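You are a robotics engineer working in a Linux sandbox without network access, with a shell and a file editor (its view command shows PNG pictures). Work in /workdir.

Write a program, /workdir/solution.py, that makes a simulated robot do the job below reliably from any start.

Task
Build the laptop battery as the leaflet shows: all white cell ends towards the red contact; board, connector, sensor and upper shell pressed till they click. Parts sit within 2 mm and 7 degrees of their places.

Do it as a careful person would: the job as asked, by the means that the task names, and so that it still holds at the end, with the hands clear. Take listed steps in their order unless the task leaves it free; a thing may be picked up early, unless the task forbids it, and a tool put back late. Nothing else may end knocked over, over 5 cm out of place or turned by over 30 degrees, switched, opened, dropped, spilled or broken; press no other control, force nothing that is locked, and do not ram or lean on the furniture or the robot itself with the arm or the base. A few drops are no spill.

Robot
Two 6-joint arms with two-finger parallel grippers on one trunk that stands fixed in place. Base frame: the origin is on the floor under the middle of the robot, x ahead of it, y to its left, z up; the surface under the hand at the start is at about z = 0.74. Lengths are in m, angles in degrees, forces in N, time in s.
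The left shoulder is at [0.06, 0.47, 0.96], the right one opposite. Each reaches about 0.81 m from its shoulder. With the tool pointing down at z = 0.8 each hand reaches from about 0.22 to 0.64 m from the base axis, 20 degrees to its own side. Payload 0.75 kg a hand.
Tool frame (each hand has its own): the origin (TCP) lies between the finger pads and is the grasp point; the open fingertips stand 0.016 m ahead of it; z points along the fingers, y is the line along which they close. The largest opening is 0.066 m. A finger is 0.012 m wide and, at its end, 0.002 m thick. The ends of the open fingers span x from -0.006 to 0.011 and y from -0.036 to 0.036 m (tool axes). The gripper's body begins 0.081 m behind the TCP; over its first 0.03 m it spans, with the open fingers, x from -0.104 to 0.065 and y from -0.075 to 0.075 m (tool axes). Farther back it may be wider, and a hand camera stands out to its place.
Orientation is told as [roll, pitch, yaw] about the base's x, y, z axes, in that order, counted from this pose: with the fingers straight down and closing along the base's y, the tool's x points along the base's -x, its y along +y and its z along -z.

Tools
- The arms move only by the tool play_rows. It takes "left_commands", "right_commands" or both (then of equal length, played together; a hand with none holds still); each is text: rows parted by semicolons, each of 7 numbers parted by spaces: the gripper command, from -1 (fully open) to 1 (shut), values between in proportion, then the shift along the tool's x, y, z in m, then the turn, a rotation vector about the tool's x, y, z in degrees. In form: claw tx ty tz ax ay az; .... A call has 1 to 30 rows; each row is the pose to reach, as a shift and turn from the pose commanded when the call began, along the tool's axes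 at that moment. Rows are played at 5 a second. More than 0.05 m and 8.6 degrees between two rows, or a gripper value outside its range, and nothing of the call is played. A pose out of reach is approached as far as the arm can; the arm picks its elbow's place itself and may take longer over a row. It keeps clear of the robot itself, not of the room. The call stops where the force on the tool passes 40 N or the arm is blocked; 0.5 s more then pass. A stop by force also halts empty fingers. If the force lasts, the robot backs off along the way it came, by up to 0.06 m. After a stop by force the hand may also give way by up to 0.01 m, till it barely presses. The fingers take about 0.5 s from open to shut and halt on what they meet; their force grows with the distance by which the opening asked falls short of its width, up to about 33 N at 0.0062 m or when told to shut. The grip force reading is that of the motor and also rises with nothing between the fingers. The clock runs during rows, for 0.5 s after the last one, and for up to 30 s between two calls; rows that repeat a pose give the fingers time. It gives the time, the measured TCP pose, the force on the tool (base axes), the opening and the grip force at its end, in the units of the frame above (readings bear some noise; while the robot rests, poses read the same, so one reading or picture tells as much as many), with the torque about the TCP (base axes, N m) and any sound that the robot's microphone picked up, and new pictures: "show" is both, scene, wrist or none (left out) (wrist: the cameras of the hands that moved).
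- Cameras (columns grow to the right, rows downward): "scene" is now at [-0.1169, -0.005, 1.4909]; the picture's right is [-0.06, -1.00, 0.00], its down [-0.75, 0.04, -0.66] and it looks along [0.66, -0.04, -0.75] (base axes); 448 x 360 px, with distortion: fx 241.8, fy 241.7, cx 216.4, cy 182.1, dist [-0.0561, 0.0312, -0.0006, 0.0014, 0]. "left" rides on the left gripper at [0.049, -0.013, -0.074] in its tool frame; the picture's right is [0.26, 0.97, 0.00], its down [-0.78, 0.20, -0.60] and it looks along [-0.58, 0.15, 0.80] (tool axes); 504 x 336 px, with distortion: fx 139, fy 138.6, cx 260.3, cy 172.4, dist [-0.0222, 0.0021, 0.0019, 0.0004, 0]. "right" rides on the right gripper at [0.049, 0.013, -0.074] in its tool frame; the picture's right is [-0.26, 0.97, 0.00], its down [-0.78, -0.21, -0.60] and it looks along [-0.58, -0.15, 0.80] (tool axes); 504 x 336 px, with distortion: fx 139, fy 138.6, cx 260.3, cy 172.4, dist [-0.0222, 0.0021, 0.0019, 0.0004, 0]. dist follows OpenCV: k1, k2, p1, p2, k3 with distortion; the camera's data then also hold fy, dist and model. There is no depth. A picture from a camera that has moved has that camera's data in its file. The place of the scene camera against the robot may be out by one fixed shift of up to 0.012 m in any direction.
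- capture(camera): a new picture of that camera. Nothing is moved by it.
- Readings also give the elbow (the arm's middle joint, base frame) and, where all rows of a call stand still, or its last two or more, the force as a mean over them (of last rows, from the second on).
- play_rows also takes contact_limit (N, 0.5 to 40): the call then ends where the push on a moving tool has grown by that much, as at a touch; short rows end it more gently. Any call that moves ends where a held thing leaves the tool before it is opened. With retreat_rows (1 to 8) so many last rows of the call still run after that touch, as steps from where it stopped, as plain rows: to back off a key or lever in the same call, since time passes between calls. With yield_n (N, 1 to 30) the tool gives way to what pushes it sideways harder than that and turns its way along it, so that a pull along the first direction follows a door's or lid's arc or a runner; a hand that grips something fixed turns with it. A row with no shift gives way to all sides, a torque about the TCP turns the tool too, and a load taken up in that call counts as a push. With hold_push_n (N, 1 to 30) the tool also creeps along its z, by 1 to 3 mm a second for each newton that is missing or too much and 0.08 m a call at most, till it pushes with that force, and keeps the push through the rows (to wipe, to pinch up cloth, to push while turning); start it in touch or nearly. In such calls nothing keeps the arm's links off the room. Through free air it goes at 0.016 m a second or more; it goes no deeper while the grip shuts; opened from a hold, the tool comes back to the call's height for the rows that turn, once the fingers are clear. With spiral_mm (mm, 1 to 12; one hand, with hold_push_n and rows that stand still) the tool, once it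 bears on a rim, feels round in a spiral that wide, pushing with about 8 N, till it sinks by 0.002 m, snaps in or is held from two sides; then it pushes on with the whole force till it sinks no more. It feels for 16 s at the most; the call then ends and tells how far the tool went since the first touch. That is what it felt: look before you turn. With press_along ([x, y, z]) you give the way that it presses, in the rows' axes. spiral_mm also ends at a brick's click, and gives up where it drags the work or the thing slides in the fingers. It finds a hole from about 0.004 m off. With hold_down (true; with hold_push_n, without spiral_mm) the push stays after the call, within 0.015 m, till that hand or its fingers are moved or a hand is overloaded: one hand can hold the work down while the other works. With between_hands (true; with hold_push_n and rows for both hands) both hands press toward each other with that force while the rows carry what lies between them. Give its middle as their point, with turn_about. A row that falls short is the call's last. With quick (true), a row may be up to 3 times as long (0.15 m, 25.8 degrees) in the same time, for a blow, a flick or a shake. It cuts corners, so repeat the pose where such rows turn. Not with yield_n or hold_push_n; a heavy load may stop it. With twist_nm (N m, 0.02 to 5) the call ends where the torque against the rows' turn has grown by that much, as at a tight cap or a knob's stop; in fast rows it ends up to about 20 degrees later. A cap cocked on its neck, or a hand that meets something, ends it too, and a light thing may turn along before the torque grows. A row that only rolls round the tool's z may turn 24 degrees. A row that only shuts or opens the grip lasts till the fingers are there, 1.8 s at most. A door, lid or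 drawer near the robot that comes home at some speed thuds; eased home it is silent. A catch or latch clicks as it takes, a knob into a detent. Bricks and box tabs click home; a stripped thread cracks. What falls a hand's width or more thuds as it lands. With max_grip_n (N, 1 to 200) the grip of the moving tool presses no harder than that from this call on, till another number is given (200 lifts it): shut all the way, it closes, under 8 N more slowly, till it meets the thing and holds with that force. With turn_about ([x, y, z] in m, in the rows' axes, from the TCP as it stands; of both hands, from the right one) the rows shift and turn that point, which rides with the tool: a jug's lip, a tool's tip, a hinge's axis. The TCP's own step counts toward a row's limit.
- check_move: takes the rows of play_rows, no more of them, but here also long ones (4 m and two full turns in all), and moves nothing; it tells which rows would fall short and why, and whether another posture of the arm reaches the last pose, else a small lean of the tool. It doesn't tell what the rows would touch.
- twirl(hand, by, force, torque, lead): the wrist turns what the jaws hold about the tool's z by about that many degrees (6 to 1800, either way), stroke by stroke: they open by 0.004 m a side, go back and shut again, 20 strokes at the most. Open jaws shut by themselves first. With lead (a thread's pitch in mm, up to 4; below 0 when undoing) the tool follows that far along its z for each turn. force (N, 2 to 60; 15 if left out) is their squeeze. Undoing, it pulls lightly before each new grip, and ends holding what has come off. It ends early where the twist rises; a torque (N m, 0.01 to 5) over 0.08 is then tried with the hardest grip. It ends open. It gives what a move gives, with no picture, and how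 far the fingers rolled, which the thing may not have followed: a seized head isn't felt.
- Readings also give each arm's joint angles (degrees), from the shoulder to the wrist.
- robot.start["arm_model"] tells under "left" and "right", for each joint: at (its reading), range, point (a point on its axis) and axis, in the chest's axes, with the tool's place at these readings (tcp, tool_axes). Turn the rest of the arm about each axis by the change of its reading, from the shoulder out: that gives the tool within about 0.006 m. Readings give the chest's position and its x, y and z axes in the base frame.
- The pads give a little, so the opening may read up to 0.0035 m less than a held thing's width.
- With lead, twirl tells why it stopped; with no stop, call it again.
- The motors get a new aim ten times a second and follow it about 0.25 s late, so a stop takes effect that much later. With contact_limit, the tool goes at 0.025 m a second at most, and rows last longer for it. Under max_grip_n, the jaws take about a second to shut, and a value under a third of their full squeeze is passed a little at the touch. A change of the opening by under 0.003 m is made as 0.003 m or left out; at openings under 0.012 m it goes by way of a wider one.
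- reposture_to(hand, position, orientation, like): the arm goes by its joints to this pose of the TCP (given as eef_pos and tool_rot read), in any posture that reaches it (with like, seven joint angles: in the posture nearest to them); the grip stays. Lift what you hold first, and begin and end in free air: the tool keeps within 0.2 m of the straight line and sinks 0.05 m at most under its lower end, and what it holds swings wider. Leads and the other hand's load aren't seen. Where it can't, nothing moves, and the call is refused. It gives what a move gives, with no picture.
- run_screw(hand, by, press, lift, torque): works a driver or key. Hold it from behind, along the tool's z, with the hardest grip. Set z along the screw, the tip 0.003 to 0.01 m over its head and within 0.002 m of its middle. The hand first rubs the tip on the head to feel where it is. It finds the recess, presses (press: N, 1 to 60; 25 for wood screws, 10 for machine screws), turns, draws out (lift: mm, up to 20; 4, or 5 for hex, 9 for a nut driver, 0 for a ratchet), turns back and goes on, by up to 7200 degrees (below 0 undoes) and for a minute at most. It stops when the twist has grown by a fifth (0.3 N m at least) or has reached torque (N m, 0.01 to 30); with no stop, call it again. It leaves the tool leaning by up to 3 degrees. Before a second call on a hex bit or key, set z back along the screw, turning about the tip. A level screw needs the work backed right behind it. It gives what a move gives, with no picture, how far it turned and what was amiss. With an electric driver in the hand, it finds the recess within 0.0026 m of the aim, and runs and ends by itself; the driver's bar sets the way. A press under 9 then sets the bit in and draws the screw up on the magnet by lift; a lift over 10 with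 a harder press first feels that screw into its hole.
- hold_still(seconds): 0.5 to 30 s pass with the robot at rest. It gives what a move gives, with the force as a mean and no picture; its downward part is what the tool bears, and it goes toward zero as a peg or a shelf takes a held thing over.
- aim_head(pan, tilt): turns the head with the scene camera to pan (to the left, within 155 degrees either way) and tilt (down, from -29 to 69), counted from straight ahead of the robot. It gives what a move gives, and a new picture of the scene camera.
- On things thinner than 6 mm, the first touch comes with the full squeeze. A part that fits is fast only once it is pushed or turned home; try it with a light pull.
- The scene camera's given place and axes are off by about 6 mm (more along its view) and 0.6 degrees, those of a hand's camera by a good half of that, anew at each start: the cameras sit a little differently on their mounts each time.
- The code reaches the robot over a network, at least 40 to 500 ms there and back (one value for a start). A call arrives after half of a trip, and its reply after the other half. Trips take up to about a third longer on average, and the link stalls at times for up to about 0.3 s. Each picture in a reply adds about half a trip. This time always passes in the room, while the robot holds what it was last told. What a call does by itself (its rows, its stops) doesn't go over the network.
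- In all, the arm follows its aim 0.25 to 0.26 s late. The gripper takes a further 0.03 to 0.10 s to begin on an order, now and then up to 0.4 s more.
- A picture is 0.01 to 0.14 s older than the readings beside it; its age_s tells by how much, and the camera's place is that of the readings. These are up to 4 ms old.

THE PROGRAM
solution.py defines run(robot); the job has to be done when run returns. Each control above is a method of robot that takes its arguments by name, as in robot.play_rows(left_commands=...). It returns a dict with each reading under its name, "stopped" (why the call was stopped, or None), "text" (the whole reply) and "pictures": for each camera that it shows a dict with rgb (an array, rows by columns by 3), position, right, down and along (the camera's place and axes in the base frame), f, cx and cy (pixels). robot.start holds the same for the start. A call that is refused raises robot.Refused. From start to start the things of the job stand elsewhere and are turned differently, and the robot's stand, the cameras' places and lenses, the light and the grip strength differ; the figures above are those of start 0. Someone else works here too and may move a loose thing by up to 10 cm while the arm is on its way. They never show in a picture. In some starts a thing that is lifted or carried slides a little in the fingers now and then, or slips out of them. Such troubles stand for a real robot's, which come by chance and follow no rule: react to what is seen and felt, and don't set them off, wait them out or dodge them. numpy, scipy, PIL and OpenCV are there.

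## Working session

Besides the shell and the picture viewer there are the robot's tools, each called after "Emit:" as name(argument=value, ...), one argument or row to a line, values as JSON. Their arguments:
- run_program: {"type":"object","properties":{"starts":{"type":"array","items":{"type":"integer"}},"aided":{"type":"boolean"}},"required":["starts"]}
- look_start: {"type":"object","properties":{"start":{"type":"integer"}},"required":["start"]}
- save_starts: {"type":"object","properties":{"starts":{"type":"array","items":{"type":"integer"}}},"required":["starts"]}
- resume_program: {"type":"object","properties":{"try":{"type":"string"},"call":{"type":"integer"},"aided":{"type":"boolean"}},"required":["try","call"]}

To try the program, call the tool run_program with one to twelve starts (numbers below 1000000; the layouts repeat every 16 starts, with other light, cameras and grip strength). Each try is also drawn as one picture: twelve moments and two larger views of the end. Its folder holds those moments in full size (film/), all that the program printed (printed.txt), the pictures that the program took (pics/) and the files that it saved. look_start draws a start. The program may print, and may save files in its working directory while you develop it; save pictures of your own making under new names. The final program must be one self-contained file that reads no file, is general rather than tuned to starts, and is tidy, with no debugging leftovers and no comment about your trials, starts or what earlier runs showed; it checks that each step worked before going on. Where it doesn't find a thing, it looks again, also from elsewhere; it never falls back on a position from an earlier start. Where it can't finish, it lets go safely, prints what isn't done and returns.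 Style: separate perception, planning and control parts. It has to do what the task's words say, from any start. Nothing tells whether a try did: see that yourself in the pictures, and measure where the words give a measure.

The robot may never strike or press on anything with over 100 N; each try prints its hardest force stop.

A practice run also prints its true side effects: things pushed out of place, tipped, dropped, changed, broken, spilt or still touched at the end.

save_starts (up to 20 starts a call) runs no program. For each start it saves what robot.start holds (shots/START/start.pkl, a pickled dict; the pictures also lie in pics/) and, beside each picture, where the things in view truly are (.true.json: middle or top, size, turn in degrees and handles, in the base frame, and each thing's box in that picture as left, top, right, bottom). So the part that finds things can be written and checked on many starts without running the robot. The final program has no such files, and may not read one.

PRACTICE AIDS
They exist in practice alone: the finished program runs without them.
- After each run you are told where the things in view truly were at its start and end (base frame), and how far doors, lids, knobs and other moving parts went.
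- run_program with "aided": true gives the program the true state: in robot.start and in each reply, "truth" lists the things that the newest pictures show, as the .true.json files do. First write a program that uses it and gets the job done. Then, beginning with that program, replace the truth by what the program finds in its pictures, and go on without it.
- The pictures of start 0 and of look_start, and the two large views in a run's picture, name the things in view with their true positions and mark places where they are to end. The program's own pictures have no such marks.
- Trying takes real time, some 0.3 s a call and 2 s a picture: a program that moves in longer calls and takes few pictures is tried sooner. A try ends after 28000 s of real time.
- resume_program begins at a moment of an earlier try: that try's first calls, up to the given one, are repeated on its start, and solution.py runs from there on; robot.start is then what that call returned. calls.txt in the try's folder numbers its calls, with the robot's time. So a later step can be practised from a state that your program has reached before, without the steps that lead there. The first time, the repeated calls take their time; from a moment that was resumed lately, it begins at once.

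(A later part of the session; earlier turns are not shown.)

```bash
cd /workdir; for s in 186 188 192 197 211 226 235; do echo == $s; grep "TRIAL\|LID \|miss \[\|FLIP" runs/031_start$s/log.txt | cut -c1-160; done
```

```text
== 186
[46 159] TRIAL off 4.1 down 0.2 left [0.0 59.4 -1.5] [0.0 -0.3 -0.9]
[53 168] miss [-6.9 0.6 -10.5]
[54 168]    LID at goal [586.0 41.0 747.0] yaw -82.0 tilt 0 tip [585.4 102.7 756.3] gap 65.0 F 20
[57 171]    LID back [585.0 41.0 747.0] yaw -82.0 tilt 0 tip [581.1 117.3 791.2] gap 65.0 F 27
[59 174] TRIAL off -5.7 down 3.5 left [0.0 71.3 -1.5] [0.0 -0.3 -0.9]
[63 180] miss [-0.1 0.3 0.0]
[64 180]    LID at goal [583.0 41.0 747.0] yaw -82.0 tilt 0 tip [569.5 111.2 742.4] gap 65.0 F 27
[66 182]    LID shut [581.0 40.0 750.0] yaw -81.0 tilt 0 tip [569.6 110.6 744.6] gap 55.2 F 7
[69 186]    LID back [581.0 40.0 747.0] yaw -81.0 tilt 0 tip [569.4 123.8 784.7] gap 63.0 F 23
[71 189] TRIAL off -7.4 down 0.8 left [0.0 71.3 -1.5] [0.0 -0.3 -0.9]
[78 198] miss [-1.3 -0.0 -0.9]
[79 198]    LID at goal [581.0 35.0 747.0] yaw -79.0 tilt 0 tip [563.4 108.8 746.2] gap 63.0 F 23
[82 201]    LID shut [580.0 35.0 747.0] yaw -79.0 tilt 0 tip [565.1 108.0 748.9] gap 55.2 F 2
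[85 205]    LID back [580.0 35.0 747.0] yaw -79.0 tilt 0 tip [565.8 122.2 789.1] gap 63.0 F 23
[87 208] TRIAL off 5.7 down 1.5 left [0.0 59.4 -1.5] [0.0 -0.3 -0.9]
[94 217] miss [-1.8 6.0 -11.8]
[95 217]    LID at goal [581.0 34.0 747.0] yaw -79.0 tilt 0 tip [575.6 88.0 756.2] gap 63.0 F 12
[98 220]    LID back [577.0 38.0 747.0] yaw -79.0 tilt 0 tip [570.9 102.9 791.8] gap 63.0 F 26
[98 220] === FLIP IT
== 188
[42 158] TRIAL off 7.8 down 2.1 right [0.0 -35.7 -1.5] [0.0 0.3 -0.9]
[47 167] miss [0.4 0.4 0.8]
[48 167]    LID at goal [562.0 -51.0 747.0] yaw -100.0 tilt 0 tip [558.2 -88.6 742.9] gap 65.1 F 5
[50 169]    LID shut [564.0 -51.0 747.0] yaw -99.0 tilt 0 tip [558.0 -88.6 742.5] gap 55.0 F 9
[53 174]    LID back [564.0 -51.0 747.0] yaw -99.0 tilt 0 tip [556.6 -100.2 782.5] gap 63.2 F 21
[63 189] TRIAL off -4.8 down 0.9 right [0.0 -35.7 -1.5] [0.0 0.2 -1.0]
[68 197] miss [-7.2 0.8 -8.0]
[69 197]    LID at goal [573.0 -51.0 761.0] yaw -99.0 tilt 31 tip [560.5 -86.9 753.1] gap 65.9 F 7
[72 201]    LID back [570.0 -49.0 747.0] yaw -99.0 tilt 0 tip [556.2 -90.8 788.7] gap 65.9 F 26
[90 227] TRIAL off 6.3 down 2.1 right [0.0 -47.6 -1.5] [0.0 0.2 -1.0]
[95 235] miss [-0.9 0.4 -0.0]
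[96 235]    LID at goal [572.0 -49.0 747.0] yaw -98.0 tilt 0 tip [570.1 -97.9 743.8] gap 65.9 F 21
[98 238]    LID shut [576.0 -49.0 747.0] yaw -96.0 tilt 0 tip [570.6 -97.8 743.9] gap 55.0 F 10
[101 242]    LID back [576.0 -49.0 747.0] yaw -96.0 tilt 0 tip [570.8 -104.1 784.1] gap 63.2 F 23
[108 252] === FLIP IT
== 192
[34 148] TRIAL off -4.9 down 2.2 right [0.0 -83.2 -1.5] [0.0 0.3 -0.9]
[41 159] miss [0.5 0.1 -1.0]
[42 159]    LID at goal [581.0 -58.0 747.0] yaw -85.0 tilt 0 tip [584.6 -144.0 744.9] gap 65.0 F 26
[45 163]    LID shut [579.0 -58.0 747.0] yaw -86.0 tilt 0 tip [584.5 -144.2 744.5] gap 55.0 F 10
[48 167]    LID back [579.0 -58.0 747.0] yaw -86.0 tilt 0 tip [587.9 -159.1 785.0] gap 63.0 F 24
[51 178] TRIAL off -7.3 down 0.2 right [0.0 -83.2 -1.5] [0.0 0.3 -0.9]
[58 188] miss [-1.1 -0.8 -1.6]
[59 188]    LID at goal [575.0 -58.0 747.0] yaw -88.0 tilt 0 tip [578.2 -141.7 746.2] gap 63.0 F 3
[62 192]    LID shut [576.0 -57.0 748.0] yaw -88.0 tilt 0 tip [578.9 -141.3 748.9] gap 55.0 F 5
[65 196]    LID back [576.0 -57.0 747.0] yaw -88.0 tilt 0 tip [579.1 -154.9 789.0] gap 63.0 F 24
[67 202] TRIAL off -7.7 down 3.4 right [0.0 -71.3 -1.5] [0.0 0.3 -0.9]
[72 210] miss [-0.9 0.1 -0.5]
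[73 210]    LID at goal [573.0 -57.0 747.0] yaw -89.0 tilt 0 tip [571.8 -130.4 742.6] gap 63.0 F 19
[75 212]    LID shut [573.0 -56.0 747.0] yaw -90.0 tilt 0 tip [572.2 -129.7 742.4] gap 55.0 F 3
[78 217]    LID back [573.0 -56.0 747.0] yaw -90.0 tilt 0 tip [574.5 -142.8 782.9] gap 63.0 F 23
[81 229] TRIAL off 7.3 down 1.0 right [0.0 -47.6 -1.5] [0.0 0.3 -0.9]
[83 233] miss [0.6 0.9 -0.2]
[84 233]    LID at goal [575.0 -56.0 747.0] yaw -89.0 tilt 0 tip [579.1 -105.7 745.2] gap 63.0 F 18
[86 236]    LID shut [578.0 -54.0 748.0] yaw -88.0 tilt 0 tip [579.8 -104.1 745.4] gap 55.2 F 15
[89 240]    LID back [578.0 -54.0 747.0] yaw -88.0 tilt 0 tip [579.4 -120.0 781.3] gap 63.2 F 25
[91 246] TRIAL off 5.6 down 1.4 right [0.0 -47.6 -1.5] [0.0 0.3 -0.9]
[95 253] miss [-3.9 -2.5 -15.6]
[96 253]    LID at goal [581.0 -54.0 747.0] yaw -86.0 tilt 0 tip [589.1 -99.8 760.0] gap 63.2 F 21
[99 257]    LID back [581.0 -54.0 747.0] yaw -86.0 tilt 0 tip [589.4 -115.2 796.4] gap 63.2 F 29
[99 257] === FLIP IT
== 197
[84 264] TRIAL off 3.7 down 0.4 left [0.0 107.0 -1.5] [0.0 -0.6 -0.8]
[87 268] miss [-0.3 -0.5 -0.4]
[88 268]    LID at goal [655.0 -58.0 747.0] yaw -55.0 tilt 0 tip [596.2 32.0 744.7] gap 65.0 F 20
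[90 270]    LID shut [657.0 -58.0 747.0] yaw -56.0 tilt 0 tip [595.8 31.1 744.8] gap 54.9 F 19
[93 274]    LID back [657.0 -58.0 747.0] yaw -56.0 tilt 0 tip [580.8 50.8 776.5] gap 62.9 F 21
[95 278] TRIAL off 4.9 down 3.7 left [0.0 107.0 -1.5] [0.0 -0.6 -0.8]
[99 284] miss [-0.2 1.2 -2.0]
[100 284]    LID at goal [658.0 -58.0 747.0] yaw -57.0 tilt 0 tip [600.3 32.1 743.0] gap 65.8 F 26
[103 287]    LID shut [658.0 -58.0 749.0] yaw -57.0 tilt 0 tip [600.6 31.7 744.8] gap 55.1 F 9
[106 290]    LID back [659.0 -57.0 747.0] yaw -57.0 tilt 0 tip [586.5 51.2 776.1] gap 62.9 F 22
[106 290] === FLIP IT
== 211
[50 155] TRIAL off -6.7 down 4.0 left [0.0 83.2 -1.5] [0.0 -0.3 -0.9]
[55 162] miss [-0.4 -0.9 -0.7]
[56 162]    LID at goal [587.0 51.0 747.0] yaw -92.0 tilt 0 tip [588.0 135.8 742.7] gap 65.1 F 19
[58 164]    LID shut [585.0 50.0 748.0] yaw -91.0 tilt 0 tip [587.9 134.8 742.7] gap 55.2 F 20
[61 168]    LID back [585.0 50.0 747.0] yaw -91.0 tilt 0 tip [586.1 147.4 779.9] gap 63.0 F 13
[72 180] TRIAL off 6.8 down 4.0 left [0.0 83.2 -1.5] [0.0 -0.3 -0.9]
[77 187] miss [-1.1 -2.3 -0.9]
[78 187]    LID at goal [588.0 49.0 747.0] yaw -93.0 tilt 0 tip [595.6 134.9 742.8] gap 63.3 F 20
[81 190]    LID shut [590.0 49.0 747.0] yaw -94.0 tilt 0 tip [595.7 134.7 742.9] gap 55.2 F 23
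[84 194]    LID back [590.0 49.0 747.0] yaw -94.0 tilt 0 tip [598.7 149.1 783.9] gap 63.3 F 24
[94 214] TRIAL off -7.1 down 0.7 right [0.0 -107.0 -1.5] [0.0 0.5 -0.9]
[101 223] miss [-4.6 0.7 -5.8]
[102 223]    LID at goal [594.0 55.0 747.0] yaw -92.0 tilt 0 tip [580.2 -58.0 752.3] gap 64.8 F 15
[105 226]    LID back [594.0 55.0 747.0] yaw -92.0 tilt 0 tip [577.5 -78.2 786.7] gap 65.1 F 22
[105 226] === FLIP IT
== 226
[34 135] TRIAL off 8.0 down 3.3 right [0.0 -23.8 -1.5] [0.0 0.2 -1.0]
[41 145] miss [-5.5 -2.4 -12.4]
[42 145]    LID at goal [545.0 -62.0 747.0] yaw -85.0 tilt 0 tip [553.0 -87.7 754.9] gap 65.0 F 20
[45 149]    LID back [543.0 -63.0 747.0] yaw -84.0 tilt 0 tip [551.5 -94.6 792.0] gap 65.0 F 27
[47 153] TRIAL off -5.5 down 3.3 right [0.0 -23.8 -1.5] [0.0 0.2 -1.0]
[50 158] miss [-0.3 -0.7 -0.4]
[51 158]    LID at goal [543.0 -63.0 747.0] yaw -84.0 tilt 0 tip [540.8 -86.8 742.6] gap 65.0 F 22
[53 160]    LID shut [540.0 -62.0 747.0] yaw -85.0 tilt 0 tip [542.1 -85.8 742.7] gap 54.9 F 22
[56 164]    LID back [540.0 -62.0 747.0] yaw -85.0 tilt 0 tip [541.4 -93.2 781.9] gap 62.8 F 26
[58 169] TRIAL off -4.8 down 1.9 right [0.0 -35.7 -1.5] [0.0 0.2 -1.0]
[62 175] miss [0.3 -1.1 -1.9]
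[63 175]    LID at goal [539.0 -62.0 747.0] yaw -84.0 tilt 0 tip [538.0 -97.2 745.6] gap 65.8 F 27
[66 178]    LID shut [535.0 -62.0 747.0] yaw -85.0 tilt 0 tip [538.4 -97.0 747.5] gap 54.8 F 12
[69 182]    LID back [536.0 -62.0 747.0] yaw -85.0 tilt 0 tip [539.0 -102.9 786.7] gap 62.8 F 21
[71 186] TRIAL off 4.6 down 0.9 right [0.0 -35.7 -1.5] [0.0 0.2 -1.0]
[78 195] miss [-1.2 0.5 -1.2]
[79 195]    LID at goal [538.0 -60.0 747.0] yaw -85.0 tilt 0 tip [544.9 -97.5 745.7] gap 65.8 F 7
[82 199]    LID shut [540.0 -60.0 748.0] yaw -84.0 tilt 0 tip [543.8 -98.4 746.1] gap 54.9 F 13
[85 203]    LID back [540.0 -61.0 747.0] yaw -84.0 tilt 0 tip [544.3 -105.9 785.7] gap 62.8 F 26
[87 207] TRIAL off -7.2 down 2.0 right [0.0 -23.8 -1.5] [0.0 0.2 -1.0]
[93 215] miss [1.7 -0.3 2.3]
[94 215]    LID at goal [534.0 -59.0 747.0] yaw -85.0 tilt 0 tip [533.4 -85.1 741.4] gap 65.8 F 2
[96 218]    LID shut [532.0 -59.0 747.0] yaw -86.0 tilt 0 tip [533.8 -85.3 741.5] gap 55.0 F 18
[99 222]    LID back [532.0 -59.0 747.0] yaw -86.0 tilt 0 tip [533.2 -90.4 780.4] gap 63.0 F 21
[99 222] === FLIP IT
== 235
[72 274] TRIAL off 4.8 down 1.4 left [0.0 35.7 -1.5] [0.0 -0.3 -0.9]
[74 278] miss [0.1 -0.5 -0.6]
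[75 278]    LID at goal [584.0 71.0 747.0] yaw -79.0 tilt 0 tip [581.2 108.3 744.6] gap 65.1 F 24
[77 281]    LID shut [588.0 70.0 747.0] yaw -81.0 tilt 0 tip [581.7 108.1 741.7] gap 54.9 F 15
[80 286]    LID back [588.0 70.0 747.0] yaw -81.0 tilt 0 tip [579.4 121.7 778.9] gap 63.0 F 26
[80 286] === FLIP IT
```

```bash
cd /workdir; grep -n "step\|STEP\|== " runs/029_start192/log.txt | tail -5; n=$(grep -n "upper battery shell" runs/029_start192/log.txt | sed -n 2p | cut -d: -f1); tail -n +$n runs/029_start192/log.txt | head -60 | cut -c1-220
```

```text
701:[525 1120] === STEP 9 battery cell cpu 141
750:[569 1216] === STEP 10 battery cell cpu 151
788:[600 1276] === STEP 11 battery cell cpu 157
837:[641 1353] === STEP 12 battery cell cpu 164
887:[685 1450] === STEP 13 upper battery shell cpu 172
[372 790]  fit 178 lying upper battery shell agr 0.60 len 653 [-1.1 -1.1 1.2 -0.7 1.7 -1.1] share 0.55 [0.0 -120.0]
[372 790]    truth lying err [-2.5 -2.6 1.7] tool [1.3 -2.6 -2.7] start off 2.1 tilt 0 
[372 790]   window 32 shown 1.00
[372 790]  fit 179 lying upper battery shell agr 0.60 len 653 [-1.1 -1.0 1.1 -0.8 1.7 -1.2] share 0.55 [0.0 -120.0]
[372 790]    truth lying err [-2.4 -2.5 1.6] tool [1.3 -2.5 -2.6] start off 2.1 tilt 0 
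[372 790] plan heat sensor 10.8 (right,False) (left,False) (right,True) [656.1 -176.4 743.1]
[374 800]  fit 180 lying heat sensor agr 0.54 len 154 [3.3 0.2 -1.2 -3.2 2.3 29.6] share 0.92 [0.0 -41.5 -75.8 -77.7]
[374 800]    truth lying err [-0.6 -0.1 -1.1] tool [-1.1 0.1 0.6] start off 4.0 tilt 90 
[374 800]  fit 181 lying heat sensor agr 0.54 len 154 [3.2 0.4 -0.6 -0.2 0.2 30.2] share 0.91 [0.0 -41.0 -77.3 -89.2]
[374 800]    truth lying err [-0.8 -0.0 -0.6] tool [-0.9 -0.1 0.1] start off 3.9 tilt 90 
[374 800]  fit 182 lying heat sensor agr 0.34 len 104 [-2.7 3.2 -2.5 0.1 0.2 23.9] share 0.59 [0.0 -11.0 -23.8 -30.6]
[374 800]    truth lying err [-6.7 2.9 3.7] tool [-3.8 -3.4 -6.3] start off 7.3 tilt 90 
[374 800]  fit 183 lying upper battery shell agr 0.14 len 391 [3.3 2.6 -1.1 0.4 -1.4 0.3] share 0.00 [0.0 -120.0]
[374 800]    truth lying err [0.9 0.1 0.5] tool [1.0 -0.0 0.0] start off 3.8 tilt 0 UNSEEN
[374 800]  fit 184 lying upper battery shell agr 0.14 len 381 [3.4 2.7 -0.4 0.3 -1.4 0.2] share 0.00 [0.0 -120.0]
[374 800]    truth lying err [0.9 0.1 0.1] tool [0.9 -0.0 0.4] start off 3.5 tilt 0 UNSEEN
[374 800] plan heat sensor 13.5 (right,False) (left,False) (right,True) [659.2 -176.0 742.4]
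[374 800] pull right [671.1 -161.9 758.0] [0.6 0.0 -0.8] [-51.3 -36.5 -0.0]
[376 810]  fit 185 lying heat sensor agr 0.51 len 185 [2.3 -1.7 -4.0 -1.5 -1.1 2.0] share 0.89 [0.0 -72.6 -113.9 -118.9]
[376 810]    truth lying err [1.5 -1.7 -4.5] tool [1.7 -1.7 4.4] start off 1.0 tilt 90 
[376 810]  fit 186 lying heat sensor agr 0.50 len 187 [-0.5 -0.8 -2.0 -0.3 0.2 2.7] share 0.89 [0.0 -82.3 -136.5 -145.8]
[376 810]    truth lying err [-1.3 -0.8 -2.0] tool [2.3 -0.8 0.7] start off 0.8 tilt 90 
[376 810]  fit 187 lying heat sensor agr 0.19 len 210 [-11.4 5.1 -7.2 -0.3 -0.1 2.5] share 0.44 [-8.6 0.0 -97.6 -103.5]
[376 810]    truth lying err [-12.2 5.1 -1.8] tool [10.5 5.0 -6.4] start off 5.4 tilt 90 
[377 812] creep [-1.9 -2.3 -3.7]
[378 813] creep [-1.1 -1.1 -2.8]
[379 814] creep [-2.7 -2.4 -3.9]
[383 824] pulled [-1.0 1.5 -1.1]
[387 830]  fit 188 lying heat sensor agr 0.53 len 203 [-0.6 1.3 -3.7 -1.2 -1.0 -14.6] share 0.89 [0.0 -132.5 -197.9 -201.4]
[387 830]    truth lying err [1.8 -0.6 -3.7] tool [1.0 -0.7 4.0] start off 3.1 tilt 90 
[387 830]  fit 189 lying heat sensor agr 0.52 len 206 [-2.7 1.7 -1.9 -0.3 0.2 -14.3] share 0.89 [0.0 -127.7 -215.9 -227.3]
[387 830]    truth lying err [-0.2 -0.2 -1.9] tool [1.4 -0.2 1.2] start off 3.1 tilt 90 
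[387 830]  fit 190 lying heat sensor agr 0.19 len 225 [-12.8 8.6 -6.8 -0.3 0.5 -9.7] share 0.31 [0.0 -41.9 -157.1 -167.5]
[387 830]    truth lying err [-10.4 6.7 -0.8] tool [8.0 7.4 -5.9] start off 6.7 tilt 90 
[387 830] plan heat sensor 8.6 (right,False) (left,False) (right,True) [611.8 -206.2 741.7]
[388 834]  fit 191 lying heat sensor agr 0.53 len 146 [-0.2 0.4 -0.6 -0.8 0.6 -0.6] share 0.90 [0.0 -153.4]
[388 834]    truth lying err [-0.4 0.2 -1.9] tool [1.0 0.3 1.7] start off 1.3 tilt 90 
[388 834]  fit 192 lying heat sensor agr 0.53 len 165 [-1.2 0.2 -0.5 -0.1 0.2 -0.3] share 0.89 [0.0 -150.4]
[388 834]    truth lying err [-1.4 -0.0 -0.5] tool [1.4 0.5 0.0] start off 0.3 tilt 90 
[388 834]  fit 193 lying heat sensor agr 0.39 len 150 [-8.6 3.9 -3.6 -0.3 0.2 -0.5] share 0.48 [0.0 -129.7]
[388 834]    truth lying err [-8.8 3.7 1.1] tool [6.1 6.6 -3.4] start off 4.6 tilt 90 
[389 836] creep [-0.0 0.5 -1.6]
[390 837] creep [-0.4 0.3 -2.2]
[391 838] creep [-1.3 0.4 -0.9]
[392 840]  fit 194 lying heat sensor agr 0.50 len 350 [0.3 0.3 -0.2 -0.3 0.6 -0.1] share 0.77 [0.0]
[392 840]    truth lying err [-1.1 0.2 -0.7] tool [1.2 0.6 0.4] start off 1.5 tilt 90 
[392 840]  fit 195 lying heat sensor agr 0.50 len 352 [0.2 0.2 -0.5 -0.1 0.5 0.1] share 0.75 [0.0]
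[392 840]    truth lying err [-1.2 0.2 -0.5] tool [1.2 0.6 0.1] start off 1.4 tilt 90 
[399 850] at the grasp right [-0.8 -1.7 -3.0]
[401 853] gap 17.2 of 18.0
[402 855]  fit 196 held heat sensor agr 0.31 len 164 [-1.1 -0.1 1.0 -0.3 3.5 0.3] share 0.71 [0.0]
[402 855]    truth held err [-0.0 0.4 -1.5] tool [0.4 0.4 1.5] start off 1.6 tilt 91 
[402 855] plan heat sensor 7.5 (right,False) (left,False) (right,True) [613.0 -203.6 768.5]
[404 861]  fit 197 held heat sensor agr 0.39 len 160 [-0.6 -0.2 0.7 -0.2 -2.8 -0.0] share 0.66 [0.0]
[404 861]    truth held err [0.2 -0.1 -0.7] tool [0.5 -0.1 0.6] start off 1.2 tilt 90 
[410 872]  fit 198 lying heat sensor agr 0.43 len 179 [0.3 -0.5 0.1 0.3 0.2 0.2] share 0.70 [0.0]
[410 872]    truth lying err [0.3 0.3 -0.7] tool [0.2 -0.4 0.7] start off 1.1 tilt 90 
[410 872]  fit 199 lying heat sensor agr 0.44 len 179 [0.4 -0.7 -0.3 -0.0 0.0 0.2] share 0.70 [0.0]
[410 872]    truth lying err [0.4 0.1 -0.3] tool [0.3 -0.3 0.2] start off 0.8 tilt 90 
[410 872]  fit 200 lying heat sensor agr 0.26 len 165 [-1.5 -8.6 -4.3 -0.3 -0.0 1.8] share 0.11 [0.0]
```

```bash
cd /workdir; cat src/b_models.py; cat src/g_arm.py
```

```text
# ======================================================================================
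# What the things look like. Every part has its origin in its middle and, when it is in
# place, the axes of the base frame. Tones are told against a table of TABLE_TONE.
# ======================================================================================

TABLE_TONE = np.array([130.0, 130.0, 130.0])
GREY, HOLLOW, DARK, BLACK, METAL = (122, 121, 121), (80, 80, 80), (58, 58, 58), (45, 44, 43), (200, 196, 190)
RED, WHITE, LABEL, PINK = (190, 72, 68), (222, 217, 206), (230, 230, 225), (185, 125, 140)
YELLOW, BLUE, ORANGE, GREEN = (205, 177, 55), (75, 115, 192), (225, 132, 65), (68, 156, 91)


def finger_shape(side):
    """One finger of a shut gripper in the tool frame; its inner face is toed in."""
    def inner(x, z):
        return x, side * (0.1 + 0.102 * (16 - z)), z

    def outer(x, z):
        return x, side * (1.5 + 0.44 * (16 - max(z, -38))), z

    face = [(7.8, 16), (-2.1, 16), (-24.6, -45), (18.1, -38)]
    loop = [(19 + 6.8 * np.cos(a), -51.5 + 6.8 * np.sin(a)) for a in np.radians([-90, -60, -30, 0, 25, 50])]
    shape = Shape().box((-19, 17.3), (side * 6.8, side * 24.5), (-85, -57), BLACK, False)
    for corners in (face + [(-25.6, -57), (18.1, -57)], loop + [face[3], (0, -57)]):
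        shape.hull([f(*corner) for corner in corners for f in (inner, outer)], BLACK)
    return shape.lines([(inner(*face[0]), inner(*face[1])), (inner(*face[1]), inner(*face[2])),
                        (inner(*face[0]), inner(*face[3])), (outer(*face[0]), outer(*face[3])),
                        (inner(*face[0]), outer(*face[0])), (inner(1, -0.8), inner(-17.6, -53.7)),
                        (inner(1, -0.8), inner(9, -42))])


OPEN, SHUT = 66.0, 0.15
DOWN = np.diag([-1.0, 1, -1, 1])
TIP = shift(3, 0, 16)
FINGERS = {side: finger_shape(side) for side in (-1, 1)}


def fingers(tool, gap):
    return [(shape, tool @ shift(0, side * gap / 2, 0)) for side, shape in FINGERS.items()]


def grey(tone):
    return tone, tone, tone


def shell_shape():
    """The lower shell; its origin is on the table under its middle."""
    shape = Shape().box((-28, 15.75), (-112, 112), (0, 2.05), grey(108), False)
    shape.box((15.75, 28), (-112, 112), (0, 2.05), grey(52), False)
    shape.box((28, 34), (-112, 112), (-1, 0), grey(75), False)
    for k in (-1, 1):
        shape.box((k * 26.65, k * 28), (-112, 112), (0, 9), grey(105), False)
        shape.box((-28, 28), (k * 110.65, k * 112), (0, 9), grey(105), False)
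        shape.box((k * 25, k * 26.65), (-110.65, 110.65), (0, 11.1), grey(112), False)
        shape.box((-26.65, 26.65), (k * 109.1, k * 110.65), (0, 11.1), grey(112), False)
        shape.box((-25, 15.75), (k * 107.55, k * 109.1), (2.05, 8.25), DARK if k > 0 else RED)
    for x, y, z in (28, 112, (0, 9)), (26.65, 110.65, (9, 11.1)), (25, 109.1, (2.05, 11.1)):
        shape.lines(Shape().box((-x, x), (-y, y), z, GREY).edges)
    shape.box((15.75, 18), (-109.1, 109.1), (2.05, 11), GREY)
    for y in (-102.2, -99.45), (-82.75, -79.95), (-75.15, -72.4), (-37.7, -34), (-2.1, 0.6), (101.45, 104.2):
        shape.box((18, 25), y, (2.05, 9.7), grey(110))
    for y in (-70, 0, 70):
        shape.box((-6.1, -3.1), (y - 32.65, y + 32.65), (2.05, 10.5), grey(135))
        for k, x in itertools.product((-1, 1), ((-25, -23.2), (13.95, 15.75))):
            shape.box(x, (y + k * 32.65, y + k * 31.1), (2.05, 4), grey(70))
    return shape


def nest_shape():
    shape = Shape().box((34.15, 39.55), (-113, 113), (0, 4.25), METAL)
    for k in (-1, 1):
        for x in (-34.15, 34.15), (34.15, 39.55):
            shape.box(x, (k * 113, k * 128), (0, 4.25), METAL)
        for x in (-34.15, -28.87), (28.87, 34.15):
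            shape.box(x, (k * 96.3, k * 113), (0, 4.25), METAL)
    return shape


SHELL, NEST = shell_shape(), nest_shape()
SHELL_SOLID = Shape().box((-28, 28), (-112, 112), (0, 11.1), GREY).box((-34, 39.5), (-128, 128), (0, 4.25), GREY)
TRUNK = Shape().box((-100, 145), (-600, 600), (600, 920), BLACK)
FLOOR, RIM, REST_HEIGHT = 2.05, 11.1, 6.0


UPRIGHT, FACE_UP, FACE_DOWN = np.eye(4), turn(Y, 90), turn(Y, -90)


def turned(rest, step=180, axis=Z):
    return [turn(axis, angle) @ rest for angle in range(0, 360, step)]


class Mark(collections.namedtuple("Mark", "colour height width length rests middle", defaults=[(0, 0, 0)])):
    """A patch of colour over the table, the ways in which a part may lie along it, and where it is on the part."""


class Kind:
    """A kind of part.
    places: where it goes in the lower shell (x, y, turn).
    marks: how it shows from afar as it is laid out, and how else after a fall.
    alike: turns that change nothing. twins: turns that change only its looks.
    mouth, tilt: how high over its seat it meets its neighbours, and how steeply it is led in.
    catch: how high over its seat it is held up till it is pressed and clicks; 0 if it has no catch.
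    plain: how plainly it shows against the lower shell, and so how far a picture of it there is trusted."""

    def __init__(self, name, shape, half, places, marks, alike=(UPRIGHT,), twins=(),
                 mouth=7.65, tilt=10.0, catch=0.0, base=FLOOR, plain=0.8):
        self.name, self.shape, self.half = name, shape, np.array(half, float)
        self.places = [shift(x, y, base + half[2]) @ turn(Z, angle) for x, y, angle in places]
        self.marks, self.alike, self.twins = marks, np.array(alike), np.array([UPRIGHT, *twins])
        self.mouth, self.tilt, self.catch, self.plain = mouth, tilt, catch, plain
        along = np.linspace(-1, 1, 3 + int(half[1] / 8))
        self.cloud = self.half * np.array(list(itertools.product((-1, 1), along, (-1, 1))))
        self.solid = Shape().hull(np.concatenate(shape.corners).clip(-self.half, self.half), GREY)

    def height(self, T):
        """How high its middle is over the ground when it is turned so."""
        return self.half[2] if self is CELL else np.abs(T[2, :3]) @ self.half


def contact(name, colour, places, glare=0.0, plain=0.4):
    """Bright things look a little larger than they are, by their glare."""
    shape = Shape().box(*np.outer(np.add((2, 20, 9), glare), (-1, 1)), colour)
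    for k in (-1, 1):
        shape.patch((2 + glare) * k, (-16, 16), (-4.5, 4.5), grey(150))
    marks = Mark(colour, 22, 6, 40, [UPRIGHT]), Mark(colour, 6, 18, 40, [FACE_UP])
    return Kind(name, shape, (2, 20, 9), [(-4.6, y, 90) for y in places], marks, alike=turned(UPRIGHT),
                mouth=RIM - FLOOR, plain=plain)


CHIPS = -32.0, 0.0, 32.0


def board_shape():
    shape = Shape().box((-1, 1), (-50, 50), (-4.4, 9), YELLOW).box((-3.1, 3.1), (-50, 50), (-9, -4.4), grey(68))
    for k, y in itertools.product((-1, 1), CHIPS):
        shape.box((k, 2.55 * k), (y - 6.9, y + 6.9), (-2.2, 6), grey(78))
    return shape


PIN_PITCH = 4.1


def connector_shape():
    shape = Shape().box((-3, 3), (-17, 17), (-12, 12), BLUE)
    for y in PIN_PITCH * np.arange(-3, 4):
        shape.box((-2, 2), (y - 0.8, y + 0.8), (12, 12.02), (200, 180, 130), False)
    return shape


def sensor_shape():
    shape = Shape().box((-3.3, 3.3), (-8.3, 8.3), (-9.3, 9.3), ORANGE)
    return shape.patch(-3.3, (-5.2, 5.2), (-2.7, 5.9), (190, 185, 180))


def cell_shape():
    return Rod(9, (-32.5, -23.7, 32.5), (WHITE, GREEN)).disc(0, 0.39, grey(160)).disc(-1, 0.84, grey(160))


def lid_shape():
    shape = Shape().box((-28, 28), (-112, 112), (-7.5, 7.5), grey(114)).patch((-26, 26), (-110, 110), -7.5, HOLLOW)
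    return shape.patch((-20.05, 14.15), (-25.4, 95.15), 7.5, LABEL).patch((17.8, 25.3), (-72.4, -37.7), 7.5, BLACK)


MINUS = contact("minus contact", grey(50), [105], plain=0.2)
BRIDGE = contact("bridge contact", WHITE, [35, -35], 0.13)
PLUS = contact("plus contact", RED, [-105])
BOARD = Kind("control board", board_shape(), (3.1, 50, 9), [(21.5, 51.0, 0)],
             [Mark(YELLOW, 7, 14, 100, turned(FACE_UP), (0, 0, 2)), Mark(YELLOW, 15, 6, 100, [UPRIGHT])],
             twins=[turn(X, 180)], tilt=4.0, catch=1.0)
CONNECTOR = Kind("connector", connector_shape(), (3, 17, 12), [(21.5, -55.05, 0)],
                 [Mark(BLUE, 7, 24, 34, [FACE_UP]), Mark(BLUE, 20, 8, 34, [UPRIGHT])], twins=[turn(X, 180)], catch=4.0)
SENSOR = Kind("heat sensor", sensor_shape(), (3, 8, 9), [(21.5, -91.1, 0)],
              [Mark(ORANGE, 7, 18, 18, turned(FACE_UP, 90)),
               Mark(ORANGE, 7, 18, 18, turned(FACE_DOWN, 90)[:2] + [UPRIGHT])],
              twins=[turn(X, a) for a in (90, 180, 270)], tilt=17.0, catch=1.0)
CELL = Kind("battery cell", cell_shape(), (9, 32.5, 9), [(x, y, 0) for x in (6.35, -15.55) for y in (70, 0, -70)],
            [Mark(GREEN, 11, 18, 56, turned(UPRIGHT), (0, 4.4, 0))],
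            alike=turned(UPRIGHT, 10, Y), twins=[shift(0, 8.8, 0) @ turn(Z, 180)], mouth=18.0, tilt=7.0)
LID = Kind("upper battery shell", lid_shape(), (28, 112, 7.5), [(0, 0, 0)],
           [Mark(LABEL, 15, 34, 120, turned(UPRIGHT), (-3, 35, 7.5)), Mark(HOLLOW, 10, 54, 222, [turn(Y, 180)])],
           twins=[shift(-5.9, 69.75, 0) @ turn(Z, 180)], mouth=17.0, tilt=0.7, catch=1.0, base=9.0)
CONTACTS = MINUS, BRIDGE, PLUS
KINDS = *CONTACTS, BOARD, CONNECTOR, SENSOR, CELL, LID
# ======================================================================================
# Control of one arm
# ======================================================================================

class Trouble(Exception):
    """A step did not go as planned."""


class Ear:
    """A catch snaps as it takes and pops as it lets go. Counts those that hold."""

    def __init__(self):
        self.caught, self.clicked, self.popped_at = 0, False, np.zeros(3)

    def hear(self, text, spot):
        for sound in re.findall("snap|click|pop", " ".join(re.findall("heard.*", text))):
            self.clicked = sound != "pop"
            self.caught += 1 if self.clicked else -1
            self.popped_at = self.popped_at if self.clicked else spot


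class Arm:
    """Moves one arm so that its tool truly gets where it is wanted, and takes its pictures."""

    def __init__(self, robot, side, ear):
        self.robot, self.ear, self.side, self.sign = robot, ear, side, 1 if side == "left" else -1
        shoulder = np.add(robot.start["chest position"], robot.start["arm_model"][side]["point"][1])
        self.chain = Chain(1000 * shoulder)
        self.calibration, self.lag = Calibration(self.chain), Lag()
        self.way, self.opening, self.command = np.zeros(6), OPEN, None
        self.gain, self.mishaps, self.other = 1.0, [], None
        self.read(robot.start)
        self.mount = inv(self.told) @ View(robot.start["pictures"][side]).told

    def read(self, reply):
        turned = Rotation.from_euler("xyz", reply[self.side + "_tool_rot"], degrees=True).as_matrix()
        self.told = pose(turned, 1000 * np.array(reply[self.side + "_eef_pos"])) @ DOWN
        self.q = self.chain.inverse(self.told)
        self.gap = 1000 * reply[self.side + "_finger_gap"]
        self.force = np.linalg.norm(reply[self.side + "_wrist_force"])
        self.calibration.move_to(self.q)
        self.ear.hear(reply["text"], self.told[:3, 3])
        self.reply = reply

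    @property
    def tool(self):
        return self.calibration.tool(self.q)

    def solids(self):
        return fingers(self.tool, self.gap) + [(BODY, self.tool)]

    def anchor(self):
        """Rows count from the commanded pose, which is known only after a move to a given pose."""
        for _ in range(4):
            command = self.chain.forward(self.chain.limited(self.q + self.lag.expected(self.q, np.zeros(6))))
            angles = Rotation.from_matrix((command @ DOWN)[:3, :3]).as_euler("xyz", degrees=True)
            try:
                self.read(self.robot.reposture_to(hand=self.side, position=command[:3, 3] / 1000, orientation=angles,
                                                  like=self.reply[self.side + "_joint angles"]))
                self.command, self.way = command, np.zeros(6)
                return
            except self.robot.Refused:
                note("ANCHOR REFUSED")  #dev
                self.play([shift((10, 0, 12) @ self.told[:3, :3])])
        raise Trouble("the %s arm cannot get free" % self.side)

    def play(self, steps, **extra):
        rows = ";".join("%.4f %.6f %.6f %.6f %.4f %.4f %.4f" % (1 - 2 * self.opening / OPEN, *v[:3] / 1000, *v[3:])
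                        for v in map(to_vector, steps))
        try:
            self.read(self.robot.play_rows(**{self.side + "_commands": rows}, **extra))
        except self.robot.Refused as refusal:
            raise Trouble("a move of the %s arm was refused: %s" % (self.side, refusal))

    def commands(self, postures):
        """Commanded poses, near enough to each other, that make up for sag and friction."""
        poses, last = [self.command], self.q
        for q in postures:
            self.way = np.where(abs(q - last) > 0.04, np.sign(q - last), self.way)
            goal = self.chain.limited(q + self.lag.expected(q, self.way))
            poses += between(poses[-1], self.chain.forward(goal), 48, 8.4)
            last = q
        return poses[1:]

    def run(self, postures, rest=1, free=True, show=False):
        """Pass through joint postures. In free air, the rest of the lag is learnt."""
        if self.command is None:
            self.anchor()
        start, poses = self.q, self.commands(postures)
        poses += [poses[-1] if poses else self.command] * (rest + show)
        while poses:
            now, poses = poses[:20], poses[20:]
            self.play(inv(self.command) @ now, **{"show": "wrist"} if show and not poses else {})
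            self.command = now[-1]
            trace_call(self, free)  #dev
            stopped = self.reply["stopped"]
            if stopped:
                self.other.command, self.other.gap = None, 1000 * self.reply[self.other.side + "_finger_gap"]
            if stopped or "out of reach" in self.reply["text"]:
                self.command, free = None, False
                if len(postures) and (stopped or poses or distance(self.told, now[-1])[0] > 25):
                    self.mishaps.append(self.tool)
                    raise Trouble("the %s arm was stopped" % self.side)
        if free and len(postures):
            self.lag.learn(self.q, self.way, self.chain.inverse(self.command) - self.q, abs(self.q - start).max())
        return self.view() if show else None

    def view(self):
        picture = self.reply["pictures"].get(self.side) or self.robot.capture(camera=self.side)["pictures"][self.side]
        view = View(picture, self.gain)
        view.arm, view.q, view.gap = self, self.q, self.gap
        trace_view(view)  #dev
        return self.place(view)

    def place(self, view):
        """Give one of this arm's pictures its pose, by what is now known of the arm."""
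        self.calibration.move_to(view.q)
        view.tool = self.calibration.tool(view.q)
        view.pose = view.tool @ self.mount
        return view

    def move(self, goal, step=30.0, **how):
        return self.run(self.calibration.posture(np.array(between(self.tool, goal, step))), **how)

    def bear(self, goal, force, rows=2, **how):
        """Aim for a pose and, as far as something is in the way, push on it with a force."""
        q = self.calibration.posture(goal)
        start, end = self.q, q + self.chain.give(q, force)
        if self.command is not None:
            start = self.chain.inverse(self.command) - self.lag.expected(self.q, self.way)
        return self.run(start + np.linspace(0, 1, rows + 1)[1:, None] * (end - start), free=False, **how)

    def relax(self):
        """Stay in place and push on nothing."""
        self.way = np.zeros(6)
        self.run([self.q], free=False)

    def miss(self, goal, point=TIP):
        """From where a point of the tool is to where it would be at the goal."""
        return (goal @ point)[:3, 3] - (self.tool @ point)[:3, 3]

    def settle(self, goal, tolerance=0.8, point=TIP, tries=4, free=True):
        """The joints stick and slip, so a pose is approached again until it is met."""
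        for _ in range(tries):
            if np.linalg.norm(self.miss(goal, point) / tolerance) < 1:
                return
            self.move(goal, free=free)

    def creep(self, goal, **how):
        """Go down step by step, and give up as soon as something holds the hand back."""
        for step in between(self.tool, goal, 12):
            self.move(step, free=False)
            note("creep", self.miss(step))  #dev
            if self.miss(step)[2] < -6:
                self.mishaps.append(goal)
                raise Trouble("the %s hand has touched something" % self.side)
        return self.move(goal, **how)

    def grip(self, opening, rest=3, show=False):
        """After a stop, the fingers go first: getting free may lift the hand."""
        self.opening = opening
        if self.command is None:
            self.play([UPRIGHT] * 4)
        return self.run([], rest, show=show)
```

```bash
cd /workdir; sed -n 887,960p runs/029_start192/log.txt | cut -c1-200
```

```text
[685 1450] === STEP 13 upper battery shell cpu 172
[685 1450] plan upper battery shell 5.4 (right,False) [580.6 -60.5 748.6]
[686 1455]   window 59 shown 1.00
[686 1455]  fit 317 lying upper battery shell agr 0.41 len 542 [2.3 0.4 3.1 -2.0 -0.2 -0.2] share 0.58 [0.0 -212.4]
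[686 1455]    truth lying err [-0.1 -2.1 4.7] tool [-1.2 -0.3 -5.0] start off 3.8 tilt 0 
[686 1455]   window 58 shown 1.00
[686 1455]  fit 318 lying upper battery shell agr 0.44 len 535 [2.8 1.6 0.9 -3.2 -0.9 -0.4] share 0.58 [0.0 -213.3]
[686 1455]    truth lying err [0.4 -0.9 1.4] tool [-0.7 0.3 -1.5] start off 3.5 tilt 0 
[686 1455]   window 129 shown 1.00
[686 1455]  fit 319 lying upper battery shell agr 0.16 len 852 [7.6 -7.1 -0.4 -0.2 0.1 0.5] share -1.51 [0.0 0.0]
[686 1455]    truth lying err [11.4 -84.4 0.1] tool [-83.7 4.4 -15.0] start off 77.4 tilt 0 UNSEEN
[686 1455]   window 105 shown 1.00
[686 1455]  fit 320 lying upper battery shell agr 0.16 len 737 [6.0 5.1 0.1 -0.1 -0.1 2.7] share -0.94 [0.0 -0.1]
[686 1455]    truth lying err [7.8 -47.2 0.6] tool [-46.9 3.8 -8.9] start off 52.4 tilt 0 UNSEEN
[686 1455]   window 101 shown 1.00
[686 1455]  fit 321 lying upper battery shell agr 0.17 len 675 [6.1 -10.7 0.5 0.6 0.1 6.8] share -0.76 [0.0 -4.2]
[686 1455]    truth lying err [5.7 -38.1 1.0] tool [-37.7 2.6 -7.7] start off 27.5 tilt 0 UNSEEN
[686 1455]   window 57 shown 0.92
[686 1455]  fit 322 lying upper battery shell agr 0.24 len 402 [8.9 -4.1 1.0 -0.9 0.6 -5.5] share 0.16 [0.0 -135.4]
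[686 1455]    truth lying err [4.4 18.2 1.5] tool [17.8 5.9 1.6] start off 22.8 tilt 0 UNSEEN
[686 1455]  fit 323 lying upper battery shell agr 0.10 len 308 [2.5 -5.8 -0.1 0.1 -0.0 2.9] share 0.03 [0.0 -120.0]
[686 1455]    truth lying err [-4.1 41.5 0.4] tool [41.1 -0.7 6.9] start off 47.8 tilt 0 UNSEEN
[686 1455]  fit 324 lying upper battery shell agr 0.18 len 174 [-5.3 13.6 0.3 -0.4 -0.2 0.2] share -0.46 [0.0 -120.0]
[686 1455]    truth lying err [-14.0 85.8 0.8] tool [85.5 -6.9 14.4] start off 72.7 tilt 0 UNSEEN
[687 1459]   window 57 shown 1.00
[687 1459]  fit 325 lying upper battery shell agr 0.44 len 1147 [-0.3 0.3 -1.2 -3.9 0.1 0.1] share 0.63 [0.0]
[687 1459]    truth lying err [0.1 -0.6 0.2] tool [-0.6 0.0 -0.3] start off 1.7 tilt 0 
[687 1459]   window 57 shown 1.00
[687 1459]  fit 326 lying upper battery shell agr 0.44 len 1147 [-0.3 0.3 -0.2 -3.9 0.1 0.1] share 0.63 [0.0]
[687 1459]    truth lying err [0.1 -0.7 0.3] tool [-0.6 0.1 -0.4] start off 1.1 tilt 0 
[694 1470] at the grasp right [0.9 0.4 3.8]
[695 1472] gap 56.8 of 56.0
[695 1472] TROUBLE the fingers have not got the upper battery shell
[697 1476] plan upper battery shell 6.0 (right,False) [583.1 -58.7 747.3]
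[699 1484]   window 93 shown 1.00
[699 1484]  fit 327 lying upper battery shell agr 0.40 len 525 [20.0 12.6 -3.3 0.0 -0.1 -13.9] share 0.12 [0.0]
[699 1484]    truth lying err [1.1 0.9 -3.1] tool [0.3 -1.2 3.2] start off 22.2 tilt 180 
[699 1484]   window 89 shown 1.00
[699 1484]  fit 328 lying upper battery shell agr 0.40 len 533 [20.4 10.8 -0.9 -0.2 0.2 -13.6] share 0.15 [0.0]
[699 1484]    truth lying err [1.5 -0.9 -0.4] tool [1.0 -1.4 0.0] start off 22.2 tilt 180 
[699 1484]   window 125 shown 1.00
[699 1484]  fit 329 lying upper battery shell agr 0.19 len 874 [1.9 -1.2 2.1 0.7 0.3 -13.7] share -0.90 [0.0]
[699 1484]    truth lying err [-11.1 -87.7 2.6] tool [80.5 18.5 -31.6] start off 87.4 tilt 180 UNSEEN
[699 1484]   window 83 shown 1.00
[699 1484]  fit 330 lying upper battery shell agr 0.17 len 945 [11.7 17.3 4.6 2.2 0.3 -14.1] share -0.09 [0.0]
[699 1484]    truth lying err [-3.3 -44.2 5.1] tool [39.5 7.0 -19.5] start off 63.3 tilt 180 UNSEEN
[699 1484]   window 86 shown 1.00
[699 1484]  fit 331 lying upper battery shell agr 0.13 len 926 [11.0 -7.6 -1.1 -0.6 -0.2 -14.0] share -0.13 [0.0]
[699 1484]    truth lying err [-5.9 -44.2 -0.6] tool [41.2 9.6 -14.1] start off 40.3 tilt 180 UNSEEN
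[699 1484]   window 89 shown 1.00
[699 1484]  fit 332 lying upper battery shell agr 0.16 len 512 [22.6 -11.9 -1.0 -0.7 -0.1 -13.3] share 0.06 [0.0]
[699 1484]    truth lying err [1.7 1.3 -0.5] tool [-0.9 -1.9 0.9] start off 24.7 tilt 180 UNSEEN
[699 1484]   window 68 shown 1.00
[699 1484]  fit 333 lying upper battery shell agr 0.09 len 350 [-10.6 6.5 -0.2 0.2 0.5 -19.6] share -0.29 [0.0]
[699 1484]    truth lying err [-33.3 44.7 0.3] tool [-44.4 29.5 16.2] start off 44.4 tilt 180 UNSEEN
[699 1484]   window 65 shown 1.00
[699 1484]  fit 334 lying upper battery shell agr 0.10 len 342 [-7.7 -13.0 -1.2 1.3 0.8 -19.5] share -0.16 [0.0]
[699 1484]    truth lying err [-32.4 50.1 -0.7] tool [-49.1 28.1 18.9] start off 67.8 tilt 180 UNSEEN
[700 1488]   window 76 shown 1.00
[700 1488]  fit 335 lying upper battery shell agr 0.38 len 1242 [-0.5 0.3 -4.0 -2.0 0.9 -0.0] share -0.03 [0.0]
[700 1488]    truth lying err [1.0 -0.5 -4.4] tool [1.8 -1.1 4.0] start off 1.8 tilt 180 
[700 1488]   window 74 shown 1.00
[700 1488]  fit 336 lying upper battery shell agr 0.36 len 1254 [-0.2 0.7 -3.2 -0.9 0.8 -0.2] share -0.05 [0.0]
[700 1488]    truth lying err [1.3 -0.1 -2.7] tool [0.9 -1.3 2.6] start off 1.8 tilt 180 
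[707 1498] at the grasp right [-1.0 1.0 -0.9]
[709 1502] gap 54.8 of 56.0
[710 1503]   window 73 shown 1.00
[710 1503]  fit 337 held upper battery shell agr 0.39 len 746 [-4.0 -0.2 -0.1 -0.7 -0.1 -0.3] share 0.23 [0.0]
[710 1503]    truth held err [0.8 1.6 -3.2] tool [-0.4 -0.4 3.6] start off 5.4 tilt 179 
[710 1503] plan upper battery shell 2.5 (right,False) [610.8 -42.4 775.8]
[711 1507]  fit 338 shell right agr 0.34 len 1308 [-0.8 0.6 0.1 0.1 -0.1 -0.1]
[711 1507]   window 65 shown 1.00
[711 1507]  fit 339 held upper battery shell agr 0.30 len 747 [0.0 -0.1 -0.3 -0.1 0.0 -0.0] share 0.42 [0.0]
[711 1507]    truth held err [0.8 0.1 -1.1] tool [0.3 -0.8 1.1] start off 1.5 tilt 179 
```

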